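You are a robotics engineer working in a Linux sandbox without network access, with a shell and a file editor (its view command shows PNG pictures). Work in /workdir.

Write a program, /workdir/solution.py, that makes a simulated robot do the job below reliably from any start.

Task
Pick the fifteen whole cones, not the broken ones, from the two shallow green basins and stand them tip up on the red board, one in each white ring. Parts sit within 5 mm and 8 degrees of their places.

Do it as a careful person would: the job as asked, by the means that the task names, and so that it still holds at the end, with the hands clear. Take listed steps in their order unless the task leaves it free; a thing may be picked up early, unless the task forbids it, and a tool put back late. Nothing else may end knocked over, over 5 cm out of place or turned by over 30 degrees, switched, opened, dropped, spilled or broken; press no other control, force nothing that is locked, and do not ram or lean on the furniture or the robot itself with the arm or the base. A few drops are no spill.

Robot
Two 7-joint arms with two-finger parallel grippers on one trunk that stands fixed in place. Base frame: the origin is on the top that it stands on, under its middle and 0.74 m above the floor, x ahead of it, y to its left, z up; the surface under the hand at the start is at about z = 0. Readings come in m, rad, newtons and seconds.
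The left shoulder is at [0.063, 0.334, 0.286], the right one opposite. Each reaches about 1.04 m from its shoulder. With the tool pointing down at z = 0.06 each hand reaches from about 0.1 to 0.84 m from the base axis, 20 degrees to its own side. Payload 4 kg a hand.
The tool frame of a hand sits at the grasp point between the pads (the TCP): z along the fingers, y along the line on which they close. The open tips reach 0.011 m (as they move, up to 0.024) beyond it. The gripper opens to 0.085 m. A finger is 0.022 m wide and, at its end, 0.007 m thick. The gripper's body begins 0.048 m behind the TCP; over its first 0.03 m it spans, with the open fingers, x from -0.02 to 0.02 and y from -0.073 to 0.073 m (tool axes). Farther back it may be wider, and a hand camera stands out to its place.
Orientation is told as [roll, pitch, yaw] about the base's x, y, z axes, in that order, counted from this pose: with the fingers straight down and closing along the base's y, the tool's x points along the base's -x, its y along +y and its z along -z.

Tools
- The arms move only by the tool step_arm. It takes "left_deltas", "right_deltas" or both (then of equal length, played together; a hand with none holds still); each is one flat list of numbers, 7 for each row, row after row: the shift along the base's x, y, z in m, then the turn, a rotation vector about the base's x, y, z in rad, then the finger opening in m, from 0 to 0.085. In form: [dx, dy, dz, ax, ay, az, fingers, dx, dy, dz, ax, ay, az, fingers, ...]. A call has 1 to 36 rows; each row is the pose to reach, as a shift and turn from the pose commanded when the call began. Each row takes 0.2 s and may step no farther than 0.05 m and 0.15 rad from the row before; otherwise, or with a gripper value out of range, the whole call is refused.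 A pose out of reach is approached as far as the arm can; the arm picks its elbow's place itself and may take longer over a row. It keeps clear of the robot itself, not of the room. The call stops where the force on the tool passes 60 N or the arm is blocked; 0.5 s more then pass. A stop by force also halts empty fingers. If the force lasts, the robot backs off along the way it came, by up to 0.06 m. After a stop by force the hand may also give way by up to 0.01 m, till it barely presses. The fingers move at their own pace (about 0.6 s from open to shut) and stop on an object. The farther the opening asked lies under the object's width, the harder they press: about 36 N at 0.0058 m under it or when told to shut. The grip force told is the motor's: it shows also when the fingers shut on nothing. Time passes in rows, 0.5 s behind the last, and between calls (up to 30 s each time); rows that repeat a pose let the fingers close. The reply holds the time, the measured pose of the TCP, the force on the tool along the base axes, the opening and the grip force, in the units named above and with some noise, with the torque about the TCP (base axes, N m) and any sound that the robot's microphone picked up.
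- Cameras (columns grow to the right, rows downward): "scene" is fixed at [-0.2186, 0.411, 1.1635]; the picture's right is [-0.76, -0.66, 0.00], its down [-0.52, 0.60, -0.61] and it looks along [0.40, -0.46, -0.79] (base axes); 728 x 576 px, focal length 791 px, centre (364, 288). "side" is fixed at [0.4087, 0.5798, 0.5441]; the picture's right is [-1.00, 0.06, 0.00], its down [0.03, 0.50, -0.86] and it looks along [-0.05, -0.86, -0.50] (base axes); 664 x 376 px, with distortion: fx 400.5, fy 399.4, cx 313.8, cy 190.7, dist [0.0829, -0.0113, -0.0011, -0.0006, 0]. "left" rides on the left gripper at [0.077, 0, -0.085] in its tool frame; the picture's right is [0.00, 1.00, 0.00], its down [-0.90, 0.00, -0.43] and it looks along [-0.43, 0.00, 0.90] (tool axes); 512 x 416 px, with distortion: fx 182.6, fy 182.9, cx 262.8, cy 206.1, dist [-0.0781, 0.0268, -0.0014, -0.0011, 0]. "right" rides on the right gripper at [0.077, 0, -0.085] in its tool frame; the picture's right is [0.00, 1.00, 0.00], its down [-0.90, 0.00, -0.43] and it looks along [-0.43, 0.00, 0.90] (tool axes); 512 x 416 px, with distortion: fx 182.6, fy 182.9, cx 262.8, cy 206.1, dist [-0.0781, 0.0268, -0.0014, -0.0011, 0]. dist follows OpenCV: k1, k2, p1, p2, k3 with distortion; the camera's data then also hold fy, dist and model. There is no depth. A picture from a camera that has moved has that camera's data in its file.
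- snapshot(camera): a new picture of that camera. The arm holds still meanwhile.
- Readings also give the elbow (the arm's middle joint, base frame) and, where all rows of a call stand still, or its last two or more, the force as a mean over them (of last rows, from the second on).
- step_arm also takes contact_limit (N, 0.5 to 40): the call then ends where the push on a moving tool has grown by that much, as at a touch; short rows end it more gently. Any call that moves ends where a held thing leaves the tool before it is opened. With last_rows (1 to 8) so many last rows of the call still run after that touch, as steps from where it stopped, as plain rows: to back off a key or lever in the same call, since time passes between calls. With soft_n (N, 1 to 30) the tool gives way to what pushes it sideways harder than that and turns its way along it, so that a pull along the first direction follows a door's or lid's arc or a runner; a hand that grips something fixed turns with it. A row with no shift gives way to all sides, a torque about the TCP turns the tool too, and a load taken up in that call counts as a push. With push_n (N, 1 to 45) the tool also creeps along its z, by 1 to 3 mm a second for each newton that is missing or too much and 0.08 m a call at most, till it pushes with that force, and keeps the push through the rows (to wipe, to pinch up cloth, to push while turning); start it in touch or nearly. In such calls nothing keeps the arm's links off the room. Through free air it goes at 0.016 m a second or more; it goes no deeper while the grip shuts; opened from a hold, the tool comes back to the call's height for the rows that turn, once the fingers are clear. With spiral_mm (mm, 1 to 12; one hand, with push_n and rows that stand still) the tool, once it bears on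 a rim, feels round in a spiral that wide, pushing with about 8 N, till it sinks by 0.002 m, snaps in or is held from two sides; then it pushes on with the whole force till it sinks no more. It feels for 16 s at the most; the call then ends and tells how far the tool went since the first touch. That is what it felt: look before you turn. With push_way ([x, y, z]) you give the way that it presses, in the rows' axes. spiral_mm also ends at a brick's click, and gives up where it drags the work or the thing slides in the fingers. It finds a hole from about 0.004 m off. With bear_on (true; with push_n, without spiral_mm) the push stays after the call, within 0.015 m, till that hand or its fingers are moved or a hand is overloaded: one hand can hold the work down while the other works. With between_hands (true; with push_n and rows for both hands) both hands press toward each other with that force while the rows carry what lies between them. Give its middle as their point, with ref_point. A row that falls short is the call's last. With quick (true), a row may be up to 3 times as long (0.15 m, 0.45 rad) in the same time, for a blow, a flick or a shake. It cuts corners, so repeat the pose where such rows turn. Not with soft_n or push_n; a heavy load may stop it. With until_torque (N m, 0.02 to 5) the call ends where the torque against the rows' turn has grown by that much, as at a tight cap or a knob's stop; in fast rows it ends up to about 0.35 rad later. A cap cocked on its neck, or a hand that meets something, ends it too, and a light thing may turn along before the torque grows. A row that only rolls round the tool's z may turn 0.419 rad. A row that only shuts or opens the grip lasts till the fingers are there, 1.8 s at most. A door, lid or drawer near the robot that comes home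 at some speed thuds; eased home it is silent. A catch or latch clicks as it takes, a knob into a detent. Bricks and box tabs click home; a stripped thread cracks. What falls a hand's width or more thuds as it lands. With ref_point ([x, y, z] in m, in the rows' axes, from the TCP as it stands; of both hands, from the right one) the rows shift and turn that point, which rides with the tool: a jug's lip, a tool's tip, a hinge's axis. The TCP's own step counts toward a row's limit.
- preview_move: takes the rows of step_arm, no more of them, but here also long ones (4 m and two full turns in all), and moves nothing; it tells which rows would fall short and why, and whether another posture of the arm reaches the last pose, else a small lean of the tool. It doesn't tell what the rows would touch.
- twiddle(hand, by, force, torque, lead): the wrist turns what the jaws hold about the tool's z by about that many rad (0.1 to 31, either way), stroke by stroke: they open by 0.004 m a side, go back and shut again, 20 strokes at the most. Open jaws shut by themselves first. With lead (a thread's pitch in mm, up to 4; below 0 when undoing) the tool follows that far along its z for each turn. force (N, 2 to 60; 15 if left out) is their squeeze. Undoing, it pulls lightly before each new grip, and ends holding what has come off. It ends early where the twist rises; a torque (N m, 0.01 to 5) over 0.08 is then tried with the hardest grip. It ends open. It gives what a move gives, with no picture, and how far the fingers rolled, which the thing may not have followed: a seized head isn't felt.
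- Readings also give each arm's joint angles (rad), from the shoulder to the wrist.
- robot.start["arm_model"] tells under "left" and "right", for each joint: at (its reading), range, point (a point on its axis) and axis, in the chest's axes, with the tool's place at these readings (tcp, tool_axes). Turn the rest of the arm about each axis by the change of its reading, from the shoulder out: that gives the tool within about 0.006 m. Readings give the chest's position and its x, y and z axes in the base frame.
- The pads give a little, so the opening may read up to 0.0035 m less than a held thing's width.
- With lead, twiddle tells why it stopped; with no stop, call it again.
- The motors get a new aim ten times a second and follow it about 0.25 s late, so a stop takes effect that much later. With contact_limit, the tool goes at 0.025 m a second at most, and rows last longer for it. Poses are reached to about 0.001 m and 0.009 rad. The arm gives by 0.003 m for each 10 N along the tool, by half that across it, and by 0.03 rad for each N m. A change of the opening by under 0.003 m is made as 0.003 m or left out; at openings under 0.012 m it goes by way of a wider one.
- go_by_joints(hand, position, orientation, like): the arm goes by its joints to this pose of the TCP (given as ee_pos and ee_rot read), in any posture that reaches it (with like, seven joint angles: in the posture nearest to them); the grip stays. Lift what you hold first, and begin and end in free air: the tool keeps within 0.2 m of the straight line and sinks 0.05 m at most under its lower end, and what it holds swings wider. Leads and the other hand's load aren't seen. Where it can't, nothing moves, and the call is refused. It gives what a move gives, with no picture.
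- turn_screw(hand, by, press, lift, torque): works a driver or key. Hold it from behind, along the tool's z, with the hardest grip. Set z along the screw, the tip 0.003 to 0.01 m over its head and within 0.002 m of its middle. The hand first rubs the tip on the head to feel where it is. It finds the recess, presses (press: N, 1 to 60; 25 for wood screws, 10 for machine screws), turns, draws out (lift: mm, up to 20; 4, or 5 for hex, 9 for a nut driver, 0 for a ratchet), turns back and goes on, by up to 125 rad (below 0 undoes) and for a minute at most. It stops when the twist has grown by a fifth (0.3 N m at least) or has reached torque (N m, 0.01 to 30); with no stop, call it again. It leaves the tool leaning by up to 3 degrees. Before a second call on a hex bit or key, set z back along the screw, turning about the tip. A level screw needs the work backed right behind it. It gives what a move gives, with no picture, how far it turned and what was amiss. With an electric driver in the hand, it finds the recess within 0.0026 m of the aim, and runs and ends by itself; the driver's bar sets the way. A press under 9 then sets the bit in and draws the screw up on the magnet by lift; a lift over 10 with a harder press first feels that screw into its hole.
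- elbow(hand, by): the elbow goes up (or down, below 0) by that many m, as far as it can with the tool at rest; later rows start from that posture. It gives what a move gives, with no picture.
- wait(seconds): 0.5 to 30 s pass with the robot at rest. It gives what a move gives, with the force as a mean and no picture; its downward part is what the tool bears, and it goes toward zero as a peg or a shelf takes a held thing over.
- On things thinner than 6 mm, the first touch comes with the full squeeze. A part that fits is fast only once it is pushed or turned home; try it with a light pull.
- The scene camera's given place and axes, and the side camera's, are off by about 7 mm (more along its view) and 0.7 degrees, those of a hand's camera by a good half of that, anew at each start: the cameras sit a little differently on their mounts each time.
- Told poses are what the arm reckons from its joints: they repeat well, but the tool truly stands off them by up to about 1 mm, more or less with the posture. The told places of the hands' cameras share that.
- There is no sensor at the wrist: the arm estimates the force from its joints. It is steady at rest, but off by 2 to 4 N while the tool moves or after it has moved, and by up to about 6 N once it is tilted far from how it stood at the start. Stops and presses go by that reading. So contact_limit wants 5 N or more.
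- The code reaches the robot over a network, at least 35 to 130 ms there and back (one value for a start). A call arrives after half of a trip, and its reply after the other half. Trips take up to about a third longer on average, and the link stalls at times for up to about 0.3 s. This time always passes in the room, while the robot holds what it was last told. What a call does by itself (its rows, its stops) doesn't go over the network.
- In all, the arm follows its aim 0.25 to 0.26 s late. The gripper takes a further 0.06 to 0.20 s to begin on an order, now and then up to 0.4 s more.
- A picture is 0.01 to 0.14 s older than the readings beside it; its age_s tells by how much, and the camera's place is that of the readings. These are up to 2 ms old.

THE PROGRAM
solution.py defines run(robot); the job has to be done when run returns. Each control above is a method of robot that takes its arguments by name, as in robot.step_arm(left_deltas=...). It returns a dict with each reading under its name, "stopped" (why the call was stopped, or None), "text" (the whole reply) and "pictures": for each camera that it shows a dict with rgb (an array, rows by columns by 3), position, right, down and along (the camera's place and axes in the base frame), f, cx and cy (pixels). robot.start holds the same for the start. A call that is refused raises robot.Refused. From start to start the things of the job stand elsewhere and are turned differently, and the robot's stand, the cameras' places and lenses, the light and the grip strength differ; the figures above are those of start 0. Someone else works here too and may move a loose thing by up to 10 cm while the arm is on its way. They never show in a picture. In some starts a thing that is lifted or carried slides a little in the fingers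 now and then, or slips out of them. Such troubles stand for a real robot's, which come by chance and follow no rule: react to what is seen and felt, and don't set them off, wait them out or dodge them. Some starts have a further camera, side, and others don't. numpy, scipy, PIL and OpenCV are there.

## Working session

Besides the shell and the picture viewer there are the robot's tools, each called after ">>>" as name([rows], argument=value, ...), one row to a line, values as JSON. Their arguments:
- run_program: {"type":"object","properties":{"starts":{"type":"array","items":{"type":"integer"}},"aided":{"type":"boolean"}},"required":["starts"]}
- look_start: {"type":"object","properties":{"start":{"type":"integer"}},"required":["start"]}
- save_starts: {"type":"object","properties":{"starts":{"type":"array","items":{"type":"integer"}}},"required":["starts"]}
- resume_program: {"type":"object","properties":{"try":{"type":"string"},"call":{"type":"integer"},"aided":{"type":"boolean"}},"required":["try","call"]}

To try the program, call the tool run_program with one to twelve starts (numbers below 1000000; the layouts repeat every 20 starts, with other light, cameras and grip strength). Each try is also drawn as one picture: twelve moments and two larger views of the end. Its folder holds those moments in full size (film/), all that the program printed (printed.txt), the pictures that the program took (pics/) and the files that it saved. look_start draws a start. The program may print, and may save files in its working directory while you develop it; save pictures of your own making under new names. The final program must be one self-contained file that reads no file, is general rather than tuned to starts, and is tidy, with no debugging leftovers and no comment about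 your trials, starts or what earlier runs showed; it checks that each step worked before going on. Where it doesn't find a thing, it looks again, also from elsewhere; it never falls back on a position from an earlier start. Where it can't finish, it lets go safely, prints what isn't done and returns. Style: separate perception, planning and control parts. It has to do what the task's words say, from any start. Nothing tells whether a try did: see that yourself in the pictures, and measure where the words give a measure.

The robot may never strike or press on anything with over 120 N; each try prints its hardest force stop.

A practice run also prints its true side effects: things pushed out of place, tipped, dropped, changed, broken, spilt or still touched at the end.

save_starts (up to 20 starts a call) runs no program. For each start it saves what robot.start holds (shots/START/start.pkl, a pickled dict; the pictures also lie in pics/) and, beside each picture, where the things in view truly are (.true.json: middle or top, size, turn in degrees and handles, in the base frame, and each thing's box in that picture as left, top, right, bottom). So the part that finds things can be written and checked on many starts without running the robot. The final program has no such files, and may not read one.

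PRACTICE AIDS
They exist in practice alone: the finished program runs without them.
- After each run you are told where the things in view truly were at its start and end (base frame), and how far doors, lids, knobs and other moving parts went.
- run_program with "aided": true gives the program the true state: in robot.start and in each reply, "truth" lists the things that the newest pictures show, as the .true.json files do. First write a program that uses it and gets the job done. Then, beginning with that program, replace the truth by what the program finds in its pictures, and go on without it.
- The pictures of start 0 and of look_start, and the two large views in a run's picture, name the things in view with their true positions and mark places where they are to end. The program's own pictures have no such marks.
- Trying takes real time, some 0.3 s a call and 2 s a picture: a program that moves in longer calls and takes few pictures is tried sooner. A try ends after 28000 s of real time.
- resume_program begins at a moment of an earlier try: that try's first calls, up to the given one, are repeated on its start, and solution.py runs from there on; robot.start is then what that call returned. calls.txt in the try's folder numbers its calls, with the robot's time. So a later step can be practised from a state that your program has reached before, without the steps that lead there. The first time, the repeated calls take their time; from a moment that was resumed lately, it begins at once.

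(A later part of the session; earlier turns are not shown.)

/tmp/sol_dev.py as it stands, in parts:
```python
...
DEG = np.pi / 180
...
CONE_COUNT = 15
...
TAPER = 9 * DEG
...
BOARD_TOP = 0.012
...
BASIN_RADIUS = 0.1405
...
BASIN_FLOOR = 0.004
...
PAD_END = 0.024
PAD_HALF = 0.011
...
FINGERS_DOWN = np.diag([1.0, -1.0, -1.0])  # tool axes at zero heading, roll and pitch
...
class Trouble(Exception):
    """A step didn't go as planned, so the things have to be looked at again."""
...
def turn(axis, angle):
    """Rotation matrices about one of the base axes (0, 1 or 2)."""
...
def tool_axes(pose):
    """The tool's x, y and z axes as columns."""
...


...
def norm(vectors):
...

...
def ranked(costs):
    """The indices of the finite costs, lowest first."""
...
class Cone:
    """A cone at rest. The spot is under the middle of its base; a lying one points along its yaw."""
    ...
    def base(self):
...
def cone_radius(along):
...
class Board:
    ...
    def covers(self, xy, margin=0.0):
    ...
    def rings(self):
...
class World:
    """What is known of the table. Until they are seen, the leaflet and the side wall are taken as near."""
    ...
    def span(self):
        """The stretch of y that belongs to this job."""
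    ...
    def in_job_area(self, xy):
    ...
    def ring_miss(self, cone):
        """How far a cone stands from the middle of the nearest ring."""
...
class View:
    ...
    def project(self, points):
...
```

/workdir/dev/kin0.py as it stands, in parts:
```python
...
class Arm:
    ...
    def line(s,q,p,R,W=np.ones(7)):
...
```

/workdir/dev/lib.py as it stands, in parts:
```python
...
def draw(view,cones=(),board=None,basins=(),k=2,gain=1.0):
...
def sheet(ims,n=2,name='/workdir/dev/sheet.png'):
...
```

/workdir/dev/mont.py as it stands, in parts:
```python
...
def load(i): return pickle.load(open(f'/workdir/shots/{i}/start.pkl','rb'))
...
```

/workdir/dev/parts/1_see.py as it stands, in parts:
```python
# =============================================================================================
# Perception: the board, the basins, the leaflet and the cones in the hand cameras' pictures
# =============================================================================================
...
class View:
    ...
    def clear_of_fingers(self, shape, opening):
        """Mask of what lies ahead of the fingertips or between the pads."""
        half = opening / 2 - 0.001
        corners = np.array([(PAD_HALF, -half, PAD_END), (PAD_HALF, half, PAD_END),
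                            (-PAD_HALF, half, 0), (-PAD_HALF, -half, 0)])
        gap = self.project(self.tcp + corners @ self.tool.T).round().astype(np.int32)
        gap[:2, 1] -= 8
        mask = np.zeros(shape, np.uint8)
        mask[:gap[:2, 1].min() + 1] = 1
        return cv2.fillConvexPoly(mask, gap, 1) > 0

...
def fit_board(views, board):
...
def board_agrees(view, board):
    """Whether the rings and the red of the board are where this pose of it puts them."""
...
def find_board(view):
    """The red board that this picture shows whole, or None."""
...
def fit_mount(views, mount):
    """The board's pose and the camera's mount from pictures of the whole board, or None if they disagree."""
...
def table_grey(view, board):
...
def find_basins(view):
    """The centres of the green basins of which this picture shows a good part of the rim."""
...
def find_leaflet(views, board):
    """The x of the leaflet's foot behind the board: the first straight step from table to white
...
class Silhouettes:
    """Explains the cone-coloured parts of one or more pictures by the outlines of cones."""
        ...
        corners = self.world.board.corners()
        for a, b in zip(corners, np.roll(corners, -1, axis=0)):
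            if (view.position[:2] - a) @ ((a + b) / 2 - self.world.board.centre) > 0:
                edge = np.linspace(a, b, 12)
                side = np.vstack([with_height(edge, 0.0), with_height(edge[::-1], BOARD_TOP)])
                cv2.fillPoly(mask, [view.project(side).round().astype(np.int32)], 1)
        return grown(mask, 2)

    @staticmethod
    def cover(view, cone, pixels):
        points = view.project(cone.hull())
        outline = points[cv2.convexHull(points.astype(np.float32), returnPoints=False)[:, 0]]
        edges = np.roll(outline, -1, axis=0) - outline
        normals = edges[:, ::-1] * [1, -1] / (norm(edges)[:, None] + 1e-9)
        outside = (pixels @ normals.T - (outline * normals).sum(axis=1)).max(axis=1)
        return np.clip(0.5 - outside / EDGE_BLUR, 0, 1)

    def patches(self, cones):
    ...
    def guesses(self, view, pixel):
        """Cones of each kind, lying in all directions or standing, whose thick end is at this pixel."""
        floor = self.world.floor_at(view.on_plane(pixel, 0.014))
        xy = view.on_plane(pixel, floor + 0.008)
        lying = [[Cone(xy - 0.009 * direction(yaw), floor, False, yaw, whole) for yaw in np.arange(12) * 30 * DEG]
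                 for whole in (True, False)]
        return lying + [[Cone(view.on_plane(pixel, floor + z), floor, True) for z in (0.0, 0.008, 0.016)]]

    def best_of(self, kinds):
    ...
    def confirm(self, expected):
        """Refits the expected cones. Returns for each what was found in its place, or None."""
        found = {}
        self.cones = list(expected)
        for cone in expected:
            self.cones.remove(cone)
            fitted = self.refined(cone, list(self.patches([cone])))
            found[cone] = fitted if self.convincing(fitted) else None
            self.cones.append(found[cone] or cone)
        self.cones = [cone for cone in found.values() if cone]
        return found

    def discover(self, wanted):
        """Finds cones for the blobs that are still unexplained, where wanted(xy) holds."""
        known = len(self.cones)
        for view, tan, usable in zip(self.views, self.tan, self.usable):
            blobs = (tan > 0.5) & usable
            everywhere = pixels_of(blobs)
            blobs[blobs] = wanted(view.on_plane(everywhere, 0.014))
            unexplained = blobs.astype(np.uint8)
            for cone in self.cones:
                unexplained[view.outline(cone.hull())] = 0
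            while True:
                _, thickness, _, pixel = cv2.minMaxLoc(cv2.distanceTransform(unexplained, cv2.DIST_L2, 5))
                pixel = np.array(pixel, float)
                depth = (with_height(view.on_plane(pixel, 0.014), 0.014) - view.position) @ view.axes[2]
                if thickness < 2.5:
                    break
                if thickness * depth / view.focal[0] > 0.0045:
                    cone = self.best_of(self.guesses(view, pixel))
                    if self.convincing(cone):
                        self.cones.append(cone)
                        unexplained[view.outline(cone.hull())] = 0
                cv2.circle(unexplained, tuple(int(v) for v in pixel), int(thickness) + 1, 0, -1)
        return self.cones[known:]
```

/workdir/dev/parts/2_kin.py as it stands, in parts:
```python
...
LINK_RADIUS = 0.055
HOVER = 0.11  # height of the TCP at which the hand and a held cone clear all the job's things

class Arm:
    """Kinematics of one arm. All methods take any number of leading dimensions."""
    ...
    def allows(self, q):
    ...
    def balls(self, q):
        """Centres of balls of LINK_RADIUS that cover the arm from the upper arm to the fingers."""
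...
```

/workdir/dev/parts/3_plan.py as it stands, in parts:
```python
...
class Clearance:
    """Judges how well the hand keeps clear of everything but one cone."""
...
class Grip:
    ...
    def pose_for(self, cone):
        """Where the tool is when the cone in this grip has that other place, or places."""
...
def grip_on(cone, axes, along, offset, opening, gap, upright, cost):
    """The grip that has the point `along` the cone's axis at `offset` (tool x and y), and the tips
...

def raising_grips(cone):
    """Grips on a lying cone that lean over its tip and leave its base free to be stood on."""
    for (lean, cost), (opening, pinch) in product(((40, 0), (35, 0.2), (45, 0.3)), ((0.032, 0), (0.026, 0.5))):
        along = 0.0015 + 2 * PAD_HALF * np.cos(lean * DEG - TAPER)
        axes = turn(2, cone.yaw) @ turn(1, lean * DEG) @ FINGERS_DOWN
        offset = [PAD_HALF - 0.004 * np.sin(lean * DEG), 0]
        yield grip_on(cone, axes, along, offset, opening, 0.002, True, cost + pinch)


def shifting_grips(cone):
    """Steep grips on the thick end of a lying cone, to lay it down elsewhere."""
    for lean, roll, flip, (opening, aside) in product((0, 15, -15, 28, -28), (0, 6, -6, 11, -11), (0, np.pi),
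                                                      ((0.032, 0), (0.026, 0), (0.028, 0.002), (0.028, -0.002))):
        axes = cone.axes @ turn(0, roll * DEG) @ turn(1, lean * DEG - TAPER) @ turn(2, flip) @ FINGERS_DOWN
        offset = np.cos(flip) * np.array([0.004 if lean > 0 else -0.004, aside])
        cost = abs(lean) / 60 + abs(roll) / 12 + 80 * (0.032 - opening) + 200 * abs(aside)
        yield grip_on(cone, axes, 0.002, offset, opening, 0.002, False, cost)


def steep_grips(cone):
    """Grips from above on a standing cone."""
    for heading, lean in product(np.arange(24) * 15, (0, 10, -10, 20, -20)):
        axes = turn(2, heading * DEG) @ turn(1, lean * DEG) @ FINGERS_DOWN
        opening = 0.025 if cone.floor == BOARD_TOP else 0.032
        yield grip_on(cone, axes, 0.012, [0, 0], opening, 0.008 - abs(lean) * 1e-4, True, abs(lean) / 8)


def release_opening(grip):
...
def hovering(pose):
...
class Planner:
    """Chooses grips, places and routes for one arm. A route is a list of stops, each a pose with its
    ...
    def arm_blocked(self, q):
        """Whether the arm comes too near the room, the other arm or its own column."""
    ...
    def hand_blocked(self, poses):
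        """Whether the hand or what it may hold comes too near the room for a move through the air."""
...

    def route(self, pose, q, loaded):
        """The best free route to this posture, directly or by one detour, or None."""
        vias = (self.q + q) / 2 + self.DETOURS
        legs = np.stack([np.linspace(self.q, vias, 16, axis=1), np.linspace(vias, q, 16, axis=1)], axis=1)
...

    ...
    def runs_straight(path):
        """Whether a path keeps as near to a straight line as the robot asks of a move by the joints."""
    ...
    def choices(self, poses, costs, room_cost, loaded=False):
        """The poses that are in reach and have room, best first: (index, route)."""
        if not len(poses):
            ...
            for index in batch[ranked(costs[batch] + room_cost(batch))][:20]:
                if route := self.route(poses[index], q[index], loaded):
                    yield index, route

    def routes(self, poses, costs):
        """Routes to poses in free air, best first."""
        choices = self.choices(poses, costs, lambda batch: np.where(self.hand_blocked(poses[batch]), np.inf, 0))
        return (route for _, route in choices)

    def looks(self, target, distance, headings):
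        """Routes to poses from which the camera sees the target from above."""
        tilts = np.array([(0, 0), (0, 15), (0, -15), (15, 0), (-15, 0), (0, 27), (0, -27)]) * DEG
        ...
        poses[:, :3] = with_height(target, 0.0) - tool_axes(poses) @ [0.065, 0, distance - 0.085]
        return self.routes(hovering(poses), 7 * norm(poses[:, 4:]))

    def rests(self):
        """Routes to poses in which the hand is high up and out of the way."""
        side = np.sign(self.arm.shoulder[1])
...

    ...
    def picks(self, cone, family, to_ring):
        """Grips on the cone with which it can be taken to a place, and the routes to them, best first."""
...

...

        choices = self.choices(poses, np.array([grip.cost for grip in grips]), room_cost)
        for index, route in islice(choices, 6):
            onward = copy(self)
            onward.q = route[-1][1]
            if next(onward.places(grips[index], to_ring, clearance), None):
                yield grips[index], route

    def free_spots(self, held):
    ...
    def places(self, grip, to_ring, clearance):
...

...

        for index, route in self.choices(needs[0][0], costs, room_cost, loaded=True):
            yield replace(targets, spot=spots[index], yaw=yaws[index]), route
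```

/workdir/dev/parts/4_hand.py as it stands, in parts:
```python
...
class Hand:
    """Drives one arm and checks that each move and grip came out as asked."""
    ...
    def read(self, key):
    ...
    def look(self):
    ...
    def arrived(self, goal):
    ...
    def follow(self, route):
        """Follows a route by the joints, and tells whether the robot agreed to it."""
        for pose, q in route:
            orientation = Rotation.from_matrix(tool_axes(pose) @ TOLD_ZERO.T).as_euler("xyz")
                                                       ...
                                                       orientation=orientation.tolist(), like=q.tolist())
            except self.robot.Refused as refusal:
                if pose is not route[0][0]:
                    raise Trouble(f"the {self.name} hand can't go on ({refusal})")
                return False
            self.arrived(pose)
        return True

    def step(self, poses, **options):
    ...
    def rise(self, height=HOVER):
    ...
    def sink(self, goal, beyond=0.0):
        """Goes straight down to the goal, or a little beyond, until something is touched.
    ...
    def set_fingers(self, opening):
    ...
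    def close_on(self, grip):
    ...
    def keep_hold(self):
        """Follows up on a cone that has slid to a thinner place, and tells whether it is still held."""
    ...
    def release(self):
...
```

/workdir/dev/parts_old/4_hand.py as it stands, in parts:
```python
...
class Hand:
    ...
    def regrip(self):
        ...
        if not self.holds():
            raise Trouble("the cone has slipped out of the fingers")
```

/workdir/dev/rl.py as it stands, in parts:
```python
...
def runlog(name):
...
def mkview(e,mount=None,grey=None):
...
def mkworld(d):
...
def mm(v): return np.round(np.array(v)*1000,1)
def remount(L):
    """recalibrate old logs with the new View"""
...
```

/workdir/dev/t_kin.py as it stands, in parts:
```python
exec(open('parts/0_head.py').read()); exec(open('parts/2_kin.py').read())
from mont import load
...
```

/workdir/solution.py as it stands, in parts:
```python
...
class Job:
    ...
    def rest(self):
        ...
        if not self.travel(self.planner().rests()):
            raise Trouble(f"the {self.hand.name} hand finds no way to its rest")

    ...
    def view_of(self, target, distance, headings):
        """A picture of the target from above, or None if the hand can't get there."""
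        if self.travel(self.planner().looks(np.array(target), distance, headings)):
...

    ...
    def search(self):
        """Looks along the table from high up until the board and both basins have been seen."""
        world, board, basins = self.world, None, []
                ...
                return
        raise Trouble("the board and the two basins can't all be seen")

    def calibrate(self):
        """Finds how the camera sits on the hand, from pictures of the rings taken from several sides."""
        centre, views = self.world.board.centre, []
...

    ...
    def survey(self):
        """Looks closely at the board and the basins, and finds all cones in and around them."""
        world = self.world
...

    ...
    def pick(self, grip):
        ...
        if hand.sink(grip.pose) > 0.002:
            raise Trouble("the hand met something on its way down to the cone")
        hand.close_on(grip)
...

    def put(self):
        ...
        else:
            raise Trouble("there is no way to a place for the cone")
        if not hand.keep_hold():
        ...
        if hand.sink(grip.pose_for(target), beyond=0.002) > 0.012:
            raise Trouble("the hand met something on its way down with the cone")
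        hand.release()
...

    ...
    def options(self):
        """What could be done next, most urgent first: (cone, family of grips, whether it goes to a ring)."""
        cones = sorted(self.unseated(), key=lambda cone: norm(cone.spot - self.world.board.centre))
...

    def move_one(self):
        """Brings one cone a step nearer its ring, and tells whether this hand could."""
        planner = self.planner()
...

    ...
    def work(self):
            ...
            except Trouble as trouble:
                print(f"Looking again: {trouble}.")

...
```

View /workdir/start0/pics/000_scene.png

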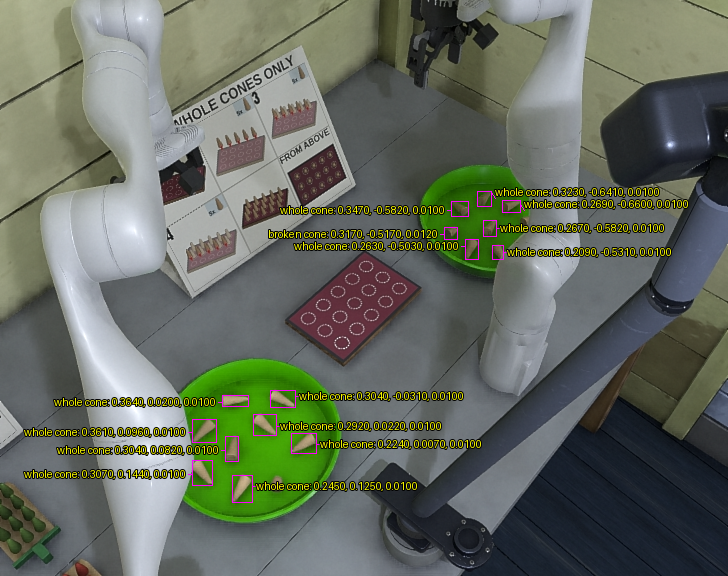

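```bash
cd /workdir; ls runs/011_start0; cut -c1-150 runs/011_start0/printed.txt | head -70
```

```text
calls.txt
film
film.png
log.pkl
pics
printed.txt
solution.py
[15 35s] mount right [-0.2  5.  -2.2 -6.9  5.   1.1] [ 93.  98. 101.]
[27 49s] survey [ 345.1 -258.1] 90.1 [[285.6, 59.7], [269.2, -579.4]] 0.548 whole 15 broken 3 standing 0 []
[31 63s] r pick R [224.3   9.5] [74.  0. 40.] w 14.6 14.0 20.9 err [0.3 2.5 0.1] w tilt 99
[35 79s]    down [ 391.  -117.2] [120.   0. -59.] 2.0 w 14.0 20.4 [2.8 2.  0.9]
[42 91s] r pick S [381.1 -96.9] [150.   0.   0.] w 16.3 15.9 17.0 err [1.1 1.1 0. ] w tilt 0
[46 100s]    down [ 385.4 -338.1] [90.  0.  0.] 0.4 w 15.9 17.8 [-1.6  1.3  1.8]
[49 103s]    miss 3.8 err [0.6 2.4 0. ] w tilt 0
[54 110s] r pick S [ 386.6 -334.7] [90.  0.  0.] w 16.5 15.9 17.1 err [0.6 2.3 0. ] w tilt 0
[58 118s]    down [ 385.3 -338.2] [75.  0.  0.] 0.4 w 15.9 17.1 [-0.4  0.   1.7]
[61 121s]    miss 0.4 err [0.7 1.5 0. ] w tilt 0
[66 131s] r pick R [ 347.5 -579.6] [-14.   0.  35.] w 14.6 14.0 17.5 err [0.5 2.4 0.1] w tilt 99
[70 146s]    down [ 460.  -380.8] [ 90.   0. -64.] 0.5 w 14.0 17.3 [-0.1  1.   4.5]
[78 160s] r pick S [ 460.2 -357.4] [150.   0.  -0.] w 16.3 16.8 18.0 err [1.2 1.6 0. ] w tilt 0
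[83 169s]    down [ 385.5 -297.9] [165.   0.  -0.] -0.8 w 16.8 17.8 [-1.   0.3  3. ]
[86 172s]    miss 2.9 err [1.7 1.9 0. ] w tilt 0
[91 189s] r pick R [304.7  84.2] [-51.   0.  35.] w 14.6 14.4 20.3 err [0.7 2.2 0.1] w tilt 99
[95 202s]    down [ 460.  -175.7] [-90.  -0. -64.] -0.3 w 14.4 19.6 [0.4 0.4 3.4]
[103 215s] r pick S [ 461.1 -196.5] [-120.   -0.   -0.] w 16.3 16.8 17.3 err [1.1 2.5 0. ] w tilt 0
[107 224s]    down [ 385.5 -258. ] [-150.   -0.   -0.] -0.4 w 16.8 17.3 [ 0.7 -2.   3.1]
[110 226s]    miss 1.1 err [0.8 2.9 0. ] w tilt 0
[116 242s] r pick R [ 192.3 -582.5] [ 3.  0. 40.] w 14.6 14.4 21.1 err [ 0.3  1.5 -0.9] w tilt 99
[120 258s]    down [ 460.  -380.2] [ 90.  -0. -59.] 0.1 w 14.4 19.9 [0.2 1.3 0.4]
[128 270s] r pick S [ 460.4 -357. ] [150.   0.  -0.] w 16.3 16.8 17.4 err [1.4 1.  0. ] w tilt 0
[133 280s]    down [ 385.6 -218. ] [165.   0.  -0.] 0.0 w 16.8 17.7 [-0.9  0.   0.9]
[136 283s]    miss 2.8 err [1.2 1.6 0. ] w tilt 0
Looking again: a cone has turned up where there was none.
[152 313s] survey [ 345.1 -258.1] 90.1 [[284.3, 60.0], [268.3, -579.8]] 0.548 whole 14 broken 4 standing 3 [0.6, 2.9, 2.9]
[157 328s] r pick T [302.6 -29. ] [13. -6. -0.] w 19.0 20.0 17.8 err [-0.4  1.  -0.9] w tilt 99
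[160 338s]    down [ 412.8 -105.2] [-46.  -6.  -0.] 0.1 w 20.0 17.0 [-0.7 -0.3  1.4]
[168 349s] r pick T [400.5 -93. ] [-43.   0.  -0.] w 19.0 19.2 17.6 err [ 0.5  2.  -0.9] w tilt 99
[171 358s]    down [ 429.9 -108. ] [-45.  -0.  -0.] -0.1 w 19.2 17.7 [-0.6 -0.3  1.3]
[179 374s] r pick R [419.5 -97.4] [136.   0.  40.] w 14.6 13.2 17.9 err [-0.5  2.6 -0.9] w tilt 99
[183 388s]    down [ 445.7 -119.4] [105.  -0. -59.] 2.1 w 13.2 17.7 [ 1.7 -0.1 -0.3]
[191 402s] r pick S [441.  -96.3] [150.  -0.  -0.] w 16.3 15.9 17.1 err [1.  1.7 0. ] w tilt 0
[195 411s]    down [ 385.4 -178.4] [105.  -0.  -0.] -0.1 w 15.9 17.1 [-0.7 -0.9 -0.2]
[198 414s]    miss 1.4 err [0.4 0.8 0. ] w tilt 0
[203 421s] r pick S [ 387.5 -218.3] [90.  0. -0.] w 16.5 15.9 17.2 err [0.5 0.7 0. ] w tilt 0
[208 432s]    down [ 385.  -218.5] [75.  0. -0.] 0.4 w 15.9 17.1 [-1.3 -0.3  0.6]
[211 434s]    miss 0.4 err [0.3 0.2 0. ] w tilt 0
[216 447s] r pick T [ 261.3 -499.7] [-72.  -0.  15.] w 19.0 19.2 17.8 err [-0.7  3.3 -0.9] w tilt 99
[219 457s]    down [ 409.5 -402.1] [60. -0. 15.] 0.8 w 19.2 17.5 [-0.6 -0.4  5.4]
[227 472s] r pick R [ 402.2 -416.3] [-122.    0.   40.] w 14.6 15.6 17.9 err [ 0.2 -0.3 -0.9] w tilt 99
[231 487s]    down [ 445.7 -437.2] [-105.   -0.  -59.] -0.9 w 15.6 18.0 [ 1.  -0.3  3.3]
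[239 500s] r pick S [ 440.8 -456.3] [180.   0.   0.] w 16.3 16.8 18.2 err [0.8 1.7 0. ] w tilt 0
[244 511s]    down [ 345.6 -337.9] [-180.    0.    0.] -0.1 w 16.8 17.1 [ 0.1 -0.2 -0.2]
[247 514s]    miss 2.6 err [0.5 2.4 0. ] w tilt 0
[252 527s] r pick T [290.2  24. ] [-0.  0. -0.] w 19.0 19.2 20.9 err [-0.8  2.  -0.9] w tilt 99
[255 537s]    down [ 432.1 -105. ] [-30.   0.  -0.] 0.3 w 19.2 20.5 [-1.4 -0.4  4.8]
[263 553s] r pick R [419.6 -95.8] [152.   0.  40.] w 14.6 14.0 17.9 err [-0.4  2.2  0.1] w tilt 99
[267 568s]    down [445.7 -79.3] [105.  -0. -59.] 1.4 w 14.0 17.8 [ 1.6  0.8 -0.8]
[275 580s] r pick S [440.9 -55.7] [150.  -0.  -0.] w 16.3 16.8 20.6 err [0.9 1.3 0. ] w tilt 0
[280 591s]    down [ 345.4 -298.1] [90. -0. -0.] -0.1 w 16.8 20.8 [-0.9 -0.2  0.1]
[283 593s]    miss 2.0 err [0.5 1.7 0. ] w tilt 0
[289 606s] r pick T [363.2  21.7] [-132.   11.    0.] w 19.0 19.6 17.6 err [ 0.2  1.7 -0.9] w tilt 99
[292 616s]    down [ 435.3 -100.1] [148.  11.   0.] 0.4 w 19.6 17.9 [ 0.  -0.2  1.7]
[300 630s] r pick R [419.9 -94.2] [153.   0.  35.] w 14.6 15.2 18.0 err [ 0.9  1.8 -0.9] w tilt 99
[304 644s]    down [ 460.  -320.7] [ 90.  -0. -64.] -0.0 w 15.2 17.8 [-0.1  1.   3.2]
[312 657s] r pick S [ 460.9 -297.5] [150.   0.  -0.] w 16.3 16.8 17.4 err [0.9 1.5 0. ] w tilt 0
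[317 667s]    down [ 345.6 -258.3] [150.   0.  -0.] -0.5 w 16.8 17.4 [-1.  -0.9  2.1]
[320 670s]    miss 2.4 err [0.6 2.1 0. ] w tilt 0
[325 683s] r pick T [ 206.6 -528.7] [-23.  -0.  15.] w 19.0 19.2 17.9 err [-1.4  2.3 -0.9] w tilt 99
[328 693s]    down [ 409.5 -401.7] [60. -0. 15.] -0.2 w 19.2 17.6 [-0.9  0.6  3.3]
[336 707s] r pick R [ 401.5 -418.4] [-120.    0.   40.] w 14.6 15.2 19.6 err [ 0.5 -0.4  0.1] w tilt 99
[340 722s]    down [ 445.7 -436.8] [-105.   -0.  -59.] -0.2 w 15.2 20.1 [1.1 0.8 0.9]
[348 735s] r pick S [ 440.5 -456.1] [180.   0.   0.] w 16.3 16.8 16.9 err [1.5 1.9 0. ] w tilt 0
[353 745s]    down [ 345.7 -218. ] [-150.    0.    0.] -0.3 w 16.8 21.1 [-0.5 -1.1  4. ]
[356 748s]    miss 2.0 err [0.7 2.9 0. ] w tilt 0
[361 763s] r pick T [ 266.5 -580.5] [-79.   0.  15.] w 19.0 19.2 16.9 err [-0.5  1.5 -0.9] w tilt 99
[364 773s]    down [ 387.9 -406. ] [-45.  -0.  15.] 0.5 w 19.2 16.9 [0.1 0.5 0.3]
[372 785s] r pick R [ 401.8 -418.8] [-46.   0.  40.] w 14.6 15.2 18.5 err [ 0.8  1.2 -0.9] w tilt 99
```

```bash
cd /workdir/dev; cat > t1.py <<'E'
from rl import *
L=runlog('011_start0'); remount(L)
ls=[e for e in L if e['kind']=='look']
ims=[]
for w in (0.032,0.026):
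    e=min([e for e in ls if e['load'] is None and e['pose'][2]<.12],key=lambda e:abs(e['width']-w))
    v=mkview(e); im=draw(v,k=2,gain=1.5); print(e['width'],e['pose'])
    h=e['width']/2-.001
    for z in (0.024,0,-.01,-.02,-.03,-.04):
        p=(v.project(v.tcp+np.array([(-PAD_HALF,-h,z),(-PAD_HALF,h,z)])@v.tool.T)*2).astype(int)
        cv2.line(im,tuple(p[0]),tuple(p[1]),(255,255,0),1); cv2.putText(im,str(z),tuple(p[1]),0,.4,(255,0,0))
    ims.append(im[300:,250:780])
sheet(ims)
E
python3 t1.py
```

```text
0.032 [ 3.79800000e-01 -9.80000000e-02  1.09800000e-01  2.61659265e+00
 -1.08420217e-19  2.00000000e-03]
0.026 [ 0.4059     -0.4232      0.1097     -0.8093792  -0.00383064  0.69800615]
```

View /workdir/dev/sheet.png

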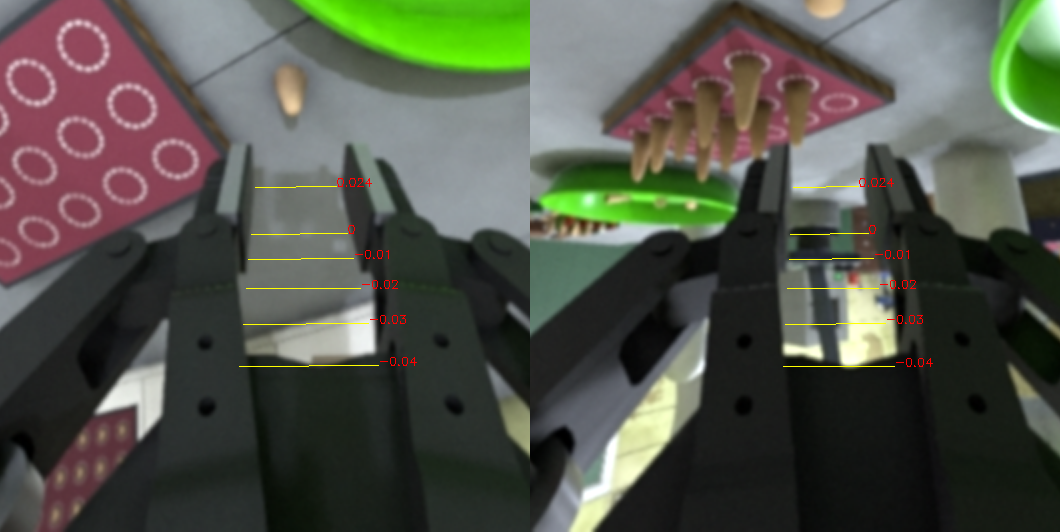

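```bash
cd /workdir/dev/parts; python3 - <<'E'
import re
def sub(f,a,b):
    s=open(f).read(); assert s.count(a)==1,(f,a,s.count(a)); open(f,'w').write(s.replace(a,b))
sub('1_see.py',"(-PAD_HALF, half, 0), (-PAD_HALF, -half, 0)])","(-PAD_HALF, half, -0.032), (-PAD_HALF, -half, -0.032)])")
sub('1_see.py','''        self.cones = [cone for cone in found.values() if cone]
        return found
''','''        return found
''')
sub('1_see.py','''                 for whole in (True, False)]
''','''                 for whole in ((True,) if floor == BOARD_TOP else (True, False))]
''')
sub('1_see.py','''    def discover(self, wanted):''','''    def looks_whole(self, cone):
        """Whether one of the known lying cones suits the pictures better whole than broken."""
        self.cones.remove(cone)
        best = self.best_of([[replace(cone, whole=whole)] for whole in (True, False)])
        self.cones.append(cone)
        return best.whole

    def discover(self, wanted):''')

s=open('3_plan.py').read()
a=s.index('def raising_grips'); b=s.index('def steep_grips')
s=s[:a]+'''def raising_grips(cone):
    """Grips on a lying cone that lean far over its tip and leave its base free to be stood on.
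    The slant is the angle between the fingers and the cone's axis."""
    for (slant, cost), opening in product(((41 * DEG, 0), (46 * DEG, 0.3), (37 * DEG, 0.3)), (0.032, 0.026)):
        corner = 0.0015 + 2 * PAD_HALF * np.sin(slant)
        along = corner + (cone_radius(corner) - FLOOR_GAP) / np.tan(slant)
        axes = turn(2, cone.yaw + np.pi) @ turn(1, slant - np.pi / 2 - TAPER) @ FINGERS_DOWN
        yield grip_on(cone, axes, along, [-PAD_HALF, 0], opening, FLOOR_GAP, True, cost + 80 * (0.032 - opening))


def shifting_grips(cone, along=0.002):
    """Steep grips on the thick end of a lying cone, to lay it down elsewhere."""
    for lean, roll, flip, (opening, aside) in product((0, 15, -15, 28, -28), (0, 6, -6, 11, -11), (0, np.pi),
                                                      ((0.032, 0), (0.026, 0), (0.028, 0.002), (0.028, -0.002))):
        axes = cone.axes @ turn(0, roll * DEG) @ turn(1, lean * DEG - TAPER) @ turn(2, flip) @ FINGERS_DOWN
        offset = np.cos(flip) * np.array([0.004 if lean > 0 else -0.004, aside])
        cost = abs(lean) / 60 + abs(roll) / 12 + 80 * (0.032 - opening) + 200 * abs(aside)
        yield grip_on(cone, axes, along, offset, opening, FLOOR_GAP, False, cost)


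def crowded_grips(cone):
    """The same grips farther along a cone whose thick end has too little room round it."""
    for along in (-0.003, 0.009, 0.016):
        yield from shifting_grips(cone, along)


'''+s[b:]
a=s.index('    def route(self'); b=s.index('    @staticmethod\n    def runs_straight')
s=s[:a]+'''    def routes_to(self, pose, q, loaded):
        """The free routes to this posture, direct or by one detour, best first."""
        vias = (self.q + q) / 2 + self.DETOURS
        legs = np.stack([np.linspace(self.q, vias, 16, axis=1), np.linspace(vias, q, 16, axis=1)], axis=1)
        tracks = legs.reshape(len(vias), -1, 7)
        paths = self.arm.pose(tracks)
        hit = self.arm_blocked(tracks) | self.hand_blocked(paths)
        hit[:, :10] &= ~np.logical_and.accumulate(hit[:, :10], axis=1)
        fine = ~hit.any(axis=1) & self.arm.allows(vias)
        fine[0] &= self.runs_straight(paths[0])
        fine[1:] &= self.runs_straight(paths[1:, :16]) & self.runs_straight(paths[1:, 16:])
        cost = norm(self.DETOURS)
        if loaded:
            standing = np.reshape([cone.spot for cone in self.world.cones if cone.standing], (-1, 2))
            cost = cost + 3 * (norm(paths[..., None, :2] - standing) < 0.04).any(axis=-1).mean(axis=-1)
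        return [[(paths[i, 16], vias[i])] * bool(i) + [(hovering(pose), q)] for i in ranked(np.where(fine, cost, np.inf))]

'''+s[b:]
s=s.replace('''        """The poses that are in reach and have room, best first: (index, route)."""''','''        """The poses that are in reach and have room, best first: (index, routes)."""''')
s=s.replace('''                if route := self.route(poses[index], q[index], loaded):
                    yield index, route

    def routes(self, poses, costs):
        """Routes to poses in free air, best first."""
        choices = self.choices(poses, costs, lambda batch: np.where(self.hand_blocked(poses[batch]), np.inf, 0))
        return (route for _, route in choices)
''','''                if routes := self.routes_to(poses[index], q[index], loaded):
                    yield index, routes

    def in_air(self, poses, costs):
        for index, routes in self.choices(poses, costs, lambda batch: np.where(self.hand_blocked(poses[batch]), np.inf, 0)):
            yield poses[index], routes
''')
s=s.replace('"""Routes to poses from which the camera sees the target from above."""','"""Poses from which the camera sees the target from above and the routes there, best first."""')
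s=s.replace('"""Routes to poses in which the hand is high up and out of the way."""','"""Poses in which the hand is high up and out of the way and the routes there, best first."""')
s=s.replace('return self.routes(','return self.in_air(')
s=s.replace('''        for index, route in islice(choices, 6):
            onward = copy(self)
            onward.q = route[-1][1]
            if next(onward.places(grips[index], to_ring, clearance), None):
                yield grips[index], route
''','''        for index, routes in islice(choices, 6):
            onward = copy(self)
            onward.q = routes[0][-1][1]
            if next(onward.places(grips[index], to_ring, clearance), None):
                yield grips[index], routes
''')
s=s.replace('''        for index, route in self.choices(needs[0][0], costs, room_cost, loaded=True):
            yield replace(targets, spot=spots[index], yaw=yaws[index]), route
''','''        for index, routes in self.choices(needs[0][0], costs, room_cost, loaded=True):
            yield replace(targets, spot=spots[index], yaw=yaws[index]), routes

    def way_back(self, grip):
        """The place that a held cone was taken from and the routes there, if it is still free."""
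        poses, clearance = grip.pose[None], Clearance(self.world)
        for _, routes in self.choices(poses, np.zeros(1), lambda batch: clearance.cost(poses[batch], release_opening(grip))):
            yield grip.cone, routes
''')
open('3_plan.py','w').write(s)
sub('2_kin.py',"HOVER = 0.11 ","FLOOR_GAP = 0.002  # between the fingertips and the floor under a lying cone\nHOVER = 0.11 ")
sub('4_hand.py','''        """Follows a route by the joints, and tells whether the robot agreed to it."""
        for pose, q in route:''','''        """Follows a route by the joints as far as the robot agrees to. Returns the number of stops reached."""
        for reached, (pose, q) in enumerate(route):''')
sub('4_hand.py','''            except self.robot.Refused as refusal:
                if pose is not route[0][0]:
                    raise Trouble(f"the {self.name} hand can't go on ({refusal})")
                return False
            self.arrived(pose)
        return True
''','''            except self.robot.Refused:
                return reached
            self.arrived(pose)
        return len(route)
''')
E
cat > 5_job.py <<'E'


# =============================================================================================
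# The job: look, choose the next cone, move it, and check the result
# =============================================================================================

SEATED = 0.0025  # a standing cone this near the middle of a ring is left alone
MOST_MOVES = 130
MOST_SURVEYS = 40
ALL_ROUND = np.arange(12) * 30 * DEG
SIDEWAYS = np.array([70, 90, 110, -70, -90, -110]) * DEG


class Job:
    def __init__(self, robot):
        self.robot = robot
        self.hand, self.idle = Hand(robot, "left"), Hand(robot, "right")
        self.world = World(wall=min(self.idle.pose[1], self.idle.arm.shoulder[1]) - 0.16)
        self.failures = []    # tool poses at which something went wrong
        self.located = False  # whether the board and the basins are thought to be where they were last seen
        self.moves = 0

    # --- getting about ---

    def planner(self):
        hand, idle = self.hand, self.idle
        return Planner(hand.arm, hand.q, self.world, idle.arm.balls(idle.q), self.failures)

    def travel(self, plan, *arguments):
        """Goes to the best goal of a planner's method that the robot finds a way to, and returns it or None."""
        for _ in range(4):
            offers = ((goal, route) for goal, routes in plan(self.planner(), *arguments) for route in routes[:3])
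            for goal, route in islice(offers, 24):
                if reached := self.hand.follow(route):
                    break
            else:
                return None
            if reached == len(route):
                return goal
        return None

    def rest(self):
        self.hand.rise()
        if self.travel(Planner.rests) is None:
            raise Trouble(f"the {self.hand.name} hand finds no way to its rest")

    def change_hands(self):
        self.rest()
        self.hand, self.idle = self.idle, self.hand
        if self.hand.asked > 0.06:
            self.hand.set_fingers(0.032)
        if self.located and not self.hand.calibrated:
            self.calibrate()

    # --- looking ---

    def view_of(self, target, distance, headings):
        """A picture of the target from above, or None if the hand can't get there."""
        if self.travel(Planner.looks, np.array(target), distance, headings) is None:
            return None
        return self.hand.look()

    def views_of(self, target, headings=ALL_ROUND):
        """Two pictures of the target from different places, by whichever hand can take them, or none."""
        for last in (False, True):
            views = [self.view_of(target + (shift, 0), 0.28, headings) for shift in (-0.04, 0.04)]
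            if all(views):
                return views
            if not last:
                self.change_hands()
        return []

    def search(self):
        """Looks along the table from high up until the board and both basins have been seen."""
        if self.hand.name != "right":
            self.change_hands()
        world, board, basins = self.world, None, []
        middle = world.board.centre[1] if world.board else -0.2
        for shift in (0, -0.15, 0.15, -0.3, 0.3, 0.45):
            view = self.view_of((0.32, middle + shift), 0.38, np.array([0, 0.3, -0.3, np.pi]))
            if not view:
                continue
            if not board and (board := find_board(view)):
                self.hand.grey = table_grey(view, board)
            basins += [new for new in find_basins(view) if all(norm(new - old) > BASIN_RADIUS for old in basins)]
            if board and len(basins) >= 2:
                world.board, world.basins = board, sorted(basins, key=lambda basin: norm(basin - board.centre))[:2]
                world.wall = min(world.wall, min(basin[1] for basin in world.basins) - 0.21)
                self.located = True
                return
        raise Trouble("the board and the two basins can't all be seen")

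    def lose_track(self, what):
        self.located = False
        raise Trouble(f"{what} isn't where it was")

    def calibrate(self):
        """Finds how the camera sits on the hand, from pictures of the rings taken from several sides."""
        centre, views = self.world.board.centre, []
        line = centre - self.hand.arm.shoulder[:2]
        for turned, shift, distance in ((90, 0.04, 0.3), (90, -0.03, 0.26), (0, 0, 0.24), (-90, -0.03, 0.26), (-90, 0.04, 0.3)):
            heading = np.arctan2(line[1], line[0]) + turned * DEG
            view = self.view_of(centre + (shift, 0), distance, heading + np.array([0, 0.3, -0.3]))
            if view and self.hand.grey is None:
                self.hand.grey = table_grey(view, self.world.board)
            views += [view] if view else []
        result = fit_mount(views, self.hand.mount)
        if not result:
            self.lose_track("the board")
        self.world.board, self.hand.mount = result
        self.hand.calibrated = True

    def track_board(self, views, leeway):
        board = fit_board(views, self.world.board) if views else None
        if not board or norm(board.centre - self.world.board.centre) > leeway:
            self.lose_track("the board")
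        if not all(board_agrees(view, board) for view in views):
            self.lose_track("the board")
        self.world.board = board

    def survey(self):
        """Looks closely at the board and the basins, and finds all cones in and around them."""
        world = self.world
        if not self.located:
            self.search()
        if not self.hand.calibrated:
            self.calibrate()
        views = self.views_of(world.board.centre, SIDEWAYS)
        self.track_board(views, 0.015)
        world.leaflet = find_leaflet(views, world.board)
        areas = [(world.board.centre, views)]
        for index in np.argsort([norm(basin - self.hand.arm.shoulder[:2]) for basin in world.basins]):
            views = self.views_of(world.basins[index])
            rims = [rim for view in views for rim in find_basins(view) if norm(rim - world.basins[index]) < 0.05]
            if len(rims) < 2 or norm(rims[0] - rims[-1]) > 0.006:
                self.lose_track("a basin")
            world.basins[index] = np.mean(rims, axis=0)
            areas.append((world.basins[index], views))
        world.cones = []
        for centre, views in areas:
            self.add_cones(views, centre)

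    def add_cones(self, views, centre):
        """Adds the cones that these pictures show round the centre, leaving far basins to other pictures."""
        world = self.world

        def wanted(xy):
            elsewhere = [norm(xy - basin) < BASIN_RADIUS * (norm(basin - centre) > 0.15) for basin in world.basins]
            return world.in_job_area(xy) & (norm(xy - centre) < 0.22) & ~np.any(elsewhere, axis=0)

        silhouettes = Silhouettes(views, world)
        silhouettes.cones = list(world.cones)
        world.cones += silhouettes.discover(wanted)

    def find_strays(self):
        """Looks over the rest of the table for as long as whole cones are missing."""
        world = self.world
        places = list(product((0.18, world.leaflet - 0.1), np.linspace(world.span[0] + 0.08, world.span[1] - 0.08, 5)))
        while places and sum(cone.whole for cone in world.cones) < CONE_COUNT:
            place = np.array(places.pop(norm(places - self.hand.pose[:2]).argmin()))
            self.add_cones(self.views_of(place), place)

    def recheck(self, cone):
        """Takes a picture and checks that the cone and the things round it are as they were thought to be.
        Returns the cone as this picture shows it."""
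        world, view, spot = self.world, self.hand.look(), cone.middle[:2]
        if cone.floor == BOARD_TOP:
            self.track_board([view], 0.004)
        silhouettes = Silhouettes([view], world)
        seen = silhouettes.confirm([other for other in world.cones if norm(other.middle[:2] - spot) < 0.11])[cone]
        if not seen or norm(seen.middle - cone.middle) > 0.007:
            raise Trouble("the cone isn't where it should be")
        if cone.floor == BASIN_FLOOR and not cone.standing and not silhouettes.looks_whole(seen):
            raise Trouble("the cone looks broken from nearby")
        if silhouettes.discover(lambda xy: world.in_job_area(xy) & (norm(xy - spot) < 0.05)):
            raise Trouble("a cone has turned up where there was none")
        return seen

    # --- moving cones ---

    def update(self, old, new):
        self.world.cones[:] = [cone for cone in self.world.cones if cone is not old] + ([new] if new else [])

    def pick(self, grip, to_ring):
        """From above the cone: checks it and, unless it turns out to be seated, grips it and lifts it."""
        hand, cone = self.hand, grip.cone
        hand.set_fingers(grip.opening)
        seen = self.recheck(cone)
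        if to_ring and self.world.ring_miss(seen) < SEATED:
            self.update(cone, seen)
            return
        if cone.standing:
            grip = replace(grip, cone=seen, pose=grip.pose_for(seen))
        self.moves += 1
        if hand.sink(grip.pose) > 0.002:
            raise Trouble("the hand met something on its way down to the cone")
        hand.close_on(grip)
        self.update(cone, None)
        hand.rise()

    def put(self, to_ring):
        """Carries the held cone to a free place, or failing that back, and lets go of it there."""
        hand, world, grip = self.hand, self.world, self.hand.grip
        target = hand.keep_hold() and self.travel(Planner.places, grip, to_ring, Clearance(world))
        if hand.keep_hold() and not target:
            self.failures.append(grip.pose)
            target, to_ring = self.travel(Planner.way_back, grip), False
        if not hand.keep_hold():
            raise Trouble("the cone has slipped out of the fingers")
        if not target:
            raise Trouble("there is no way to a place for the cone")
        if to_ring:
            self.track_board([hand.look()], 0.004)
            target.spot = min(world.board.rings, key=lambda ring: norm(ring - target.spot))
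        if hand.sink(grip.pose_for(target), beyond=0.002) > 0.012:
            raise Trouble("the hand met something on its way down with the cone")
        hand.release()
        self.update(None, target)
        hand.rise()
        if target.standing == grip.cone.standing:
            self.update(target, self.recheck(target))

    def unseated(self):
        return [cone for cone in self.world.cones if cone.whole and self.world.ring_miss(cone) > SEATED]

    def seated(self):
        return sum(cone.whole for cone in self.world.cones) - len(self.unseated())

    def fallen(self):
        """The cones that lie on the board or against it. No ring is filled while there are any."""
        return [cone for cone in self.unseated() if not cone.standing and self.world.board.covers(cone.middle[:2], 0.005)]

    def options(self):
        """What could be done next, most urgent first: (cone, family of grips, whether it goes to a ring)."""
        world, fallen = self.world, self.fallen()
        cones = sorted(self.unseated(), key=lambda cone: norm(cone.spot - world.board.centre))
        on_table = [cone for cone in cones if not cone.standing and cone.floor == 0]
        in_basin = [cone for cone in cones if not cone.standing and cone.floor == BASIN_FLOOR]
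        in_the_way = sorted(((norm(cone.spot - lying.base[:2]), cone) for lying in fallen for cone in world.cones
                             if cone.standing and cone.floor == BOARD_TOP), key=lambda pair: pair[0])
        groups = [(fallen, shifting_grips, False),
                  (fallen, crowded_grips, False),
                  ([cone for distance, cone in in_the_way if distance < 0.08], steep_grips, False),
                  ([cone for cone in cones if cone.standing and not fallen], steep_grips, True),
                  (on_table, raising_grips, False),
                  (on_table + in_basin, shifting_grips, False),
                  (on_table + in_basin, crowded_grips, False)]
        options = [(cone, family, to_ring) for group, family, to_ring in groups for cone in group]
        return sorted(options, key=lambda option: sum(norm(pose[:2] - option[0].spot) < 0.04 for pose in self.failures) // 2)

    def move_one(self):
        """Brings one cone a step nearer its ring, and tells whether this hand could."""
        for cone, family, to_ring in self.options():
            if grip := self.travel(Planner.picks, cone, family, to_ring):
                self.failures.append(grip.pose)
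                self.pick(grip, to_ring)
                if self.hand.grip:
                    self.put(to_ring)
                self.failures.pop()
                return True
        return False

    def put_down_held(self):
        if self.idle.grip:
            self.change_hands()
        if self.hand.keep_hold():
            self.moves += 1
            self.put(self.hand.grip.cone.standing and not self.fallen())

    def move_all(self):
        """Moves cones for as long as either hand can."""
        while self.unseated() and self.seated() < CONE_COUNT and self.moves < MOST_MOVES:
            if not self.move_one():
                self.change_hands()
                if not self.move_one():
                    return

    def work(self):
        """Surveys and moves by turns, until a survey shows the job done or three have led to no move."""
        in_vain = 0
        for _ in range(MOST_SURVEYS):
            before = self.moves
            try:
                self.hand.keep_hold()
                self.hand.rise()
                self.survey()
                if self.hand.grip or self.idle.grip:
                    self.put_down_held()
                self.find_strays()
                self.move_all()
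            except Trouble as trouble:
                print(f"Looking again: {trouble}.")
                continue
            in_vain = 0 if self.moves > before else in_vain + 1
            if in_vain >= (1 if self.seated() >= CONE_COUNT else 3):
                return

    def finish(self):
        """Lets go of what is still held, clears the hand away and tells how the job stands."""
        for step in (self.put_down_held, self.rest):
            try:
                step()
            except Trouble as trouble:
                print(f"Finishing: {trouble}.")
        seated = self.seated() if self.world.board else 0
        if seated >= CONE_COUNT:
            print(f"Done: all {CONE_COUNT} whole cones stand in their rings.")
        else:
            print(f"Not done: {CONE_COUNT - seated} of the {CONE_COUNT} rings still lack a well-seated cone.")


def run(robot):
    job = Job(robot)
    job.work()
    job.finish()
E
cd ..; cat > t_plan.py <<'E'
from rl import *
from mont import load
import time,sys,os
def sim(name,verbose=False,W=None):
    L=runlog(name); e=[e for e in L if e['kind']=='world'][0]; W=W or mkworld(e['world']); s=load(int(name.split('start')[1])%20)
    arms={h:Arm(h,s) for h in('left','right')}; q=dict(e['q']); hand=e['hand']; out=[]; vias=0
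    def planner():
        o='left' if hand=='right' else 'right'
        return Planner(arms[hand],q[hand],W,arms[o].balls(q[o]))
    def go(routes):
        t=0
        for p,qq in routes[0]: t+=.5+2.9*np.abs(qq-q[hand]).max(); q[hand]=qq
        return t
    J=Job.__new__(Job); J.world=W; J.failures=[]; T=0; swapped=False; tmax=0
    while J.unseated():
        t0=time.time(); P=planner(); done=False
        for cone,fam,ring in J.options():
            r=next(P.picks(cone,fam,ring),None)
            if r:
                g,route=r; T+=go(route); W.cones.remove(cone); n1=len(route[0])
                r=next(planner().places(g,ring,Clearance(W)),None)
                if not r: out.append('NOPLACE'); return out
                tgt,route=r; T+=go(route); W.cones.append(tgt); done=True
                out.append({'ra':'R','st':'.' if ring else 'X','sh':'T','cr':'C'}[fam.__name__[:2]]) 
                if verbose: print(hand,fam.__name__[:5],mm(cone.spot),(g.pose[3:]/DEG).round(),round(g.cost,2),'->',mm(tgt.spot),(route[0][-1][0][3:]/DEG).round(),n1,len(route[0]),q[hand].round(1),round(time.time()-t0,1))
                break
        tmax=max(tmax,time.time()-t0)
        if done: swapped=False
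        else:
            if swapped: out.append(f'STUCK {[(mm(c.spot),round(c.yaw/DEG),c.standing) for c in J.unseated()]}'); break
            go(next(planner().rests())[1]); hand='left' if hand=='right' else 'right'; swapped=True; out.append('|'+hand[0])
        if len(out)>int(os.environ.get('N',70)): break
    return ''.join(out),round(T),round(tmax,1)
if __name__=='__main__':
    for n in sys.argv[1:]: t=time.time(); print(n,sim(n,len(sys.argv)==2),round(time.time()-t),flush=True)
E
N=14 python3 t_plan.py 011_start0
python3 - <<'E'
import sys; sys.path.insert(0,'/workdir/dev')
from lib import *
c=Cone(np.zeros(2),0.,False,0.)
for g in raising_grips(c):
    ax=tool_axes(g.pose); cs=g.pose[:3]+np.array([(x,0,PAD_END) for x in(-PAD_HALF,PAD_HALF)])@ax.T
    print((g.pose[:3]*1e3).round(1),(g.pose[3:]/DEG).round(),round(g.width*1e3,1),(((cs-c.base)@c.axes)[:,::2]*1e3).round(1).tolist())
E
```

```text
right shift [323.8 -24.3] [12. -6. -0.] 1.22 -> [ 470.  -195.4] [-61.  -6.  -0.] 1 1 [ 0.3  0.6 -0.   1.7  0.   0.9 -1.4] 1.5
right raisi [ 470.  -195.4] [-60.   0. -58.] 0.0 -> [ 460.  -198.1] [-75.  -0.  41.] 1 2 [-0.2  0.7 -0.   1.8 -0.7  1.1 -0.6] 1.0
right steep [ 460.  -198.1] [-0.  0. -0.] 0.0 -> [ 385.3 -338. ] [-90.   0.   0.] 1 1 [ 0.6  0.5  0.8  2.2 -0.5  0.7 -1. ] 0.4
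right shift [ 267.9 -519.3] [-72.  -0.  15.] 0.25 -> [ 460.  -378.1] [-90.  -0.  15.] 1 1 [-0.3  0.5 -0.   1.9 -0.3  0.8 -1. ] 1.6
right raisi [ 460.  -378.1] [-90.   0. -58.] 0.0 -> [ 460.  -378.1] [-90.  -0.  41.] 2 2 [-0.6  0.8 -0.   1.7 -0.6  1.2 -0.6] 1.2
right steep [ 460.  -378.1] [-60.   0.  -0.] 0.0 -> [ 385.2 -298. ] [-60.  -0.   0.] 1 2 [-0.5  0.5 -0.8  2.2  0.5  0.7 -1.7] 0.4
right shift [218.4 -10.3] [73.  6.  0.] 0.5 -> [ 454.8 -217.4] [74.  6.  0.] 1 1 [ 0.2  0.6 -0.   1.8 -0.1  0.9  1.1] 1.6
right raisi [ 454.8 -217.4] [-105.    0.  -58.] 0.0 -> [ 460.  -218.1] [-75.   0.  41.] 1 2 [-0.2  0.7 -0.   1.8 -0.7  1.1 -0.6] 1.0
right steep [ 460.  -218.1] [-0.  0. -0.] 0.0 -> [ 385.1 -258. ] [-30.   0.   0.] 1 1 [ 0.8  0.5  0.8  2.2 -0.5  0.7 -0.2] 0.3
right shift [312.2  23.8] [-0.  0. -0.] 0.0 -> [ 465.2 -197.4] [-75.  -0.   0.] 1 1 [ 0.8  0.6  0.6  1.9 -0.5  0.8 -1.2] 1.4
right raisi [ 465.2 -197.4] [-75.   0. -58.] 0.0 -> [ 460.  -198.1] [-75.  -0.  41.] 1 2 [-0.2  0.7 -0.   1.8 -0.7  1.1 -0.6] 1.2
right steep [ 460.  -198.1] [-0.  0. -0.] 0.0 -> [ 385.  -218.1] [-45.   0.   0.] 1 1 [ 0.9  0.5  0.8  2.1 -0.5  0.7 -0.6] 0.4
right shift [377.2  37.8] [ 49. -11.  -0.] 1.4 -> [ 470.  -195.4] [-62. -11.  -0.] 1 1 [ 0.4  0.7 -0.   1.6  0.   1.  -1.5] 1.4
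right raisi [ 470.  -195.4] [-60.   0. -58.] 0.0 -> [ 460.  -198.1] [-75.  -0.  41.] 1 2 [-0.2  0.7 -0.   1.8 -0.7  1.1 -0.6] 1.1
right steep [ 460.  -198.1] [-0.  0. -0.] 0.0 -> [ 385.  -178.1] [-30.   0.   0.] 1 2 [ 1.   0.5  0.7  2.1 -0.5  0.7 -0.4] 0.3
011_start0 ('TR.TR.TR.TR.TR.', 119, 1.6) 15
[29.5 -0.  24. ] [180.   0. -58.] 15.2 [[16.0, -4.9], [1.5, 11.7]]
[29.5 -0.  24. ] [180.   0. -58.] 15.2 [[16.0, -4.9], [1.5, 11.7]]
[28.9 -0.  25.2] [180.   0. -53.] 15.0 [[17.4, -4.7], [1.5, 10.6]]
[28.9 -0.  25.2] [180.   0. -53.] 15.0 [[17.4, -4.7], [1.5, 10.6]]
[29.8 -0.  23. ] [180.   0. -62.] 15.5 [[14.8, -5.1], [1.5, 12.4]]
[29.8 -0.  23. ] [180.   0. -62.] 15.5 [[14.8, -5.1], [1.5, 12.4]]
```

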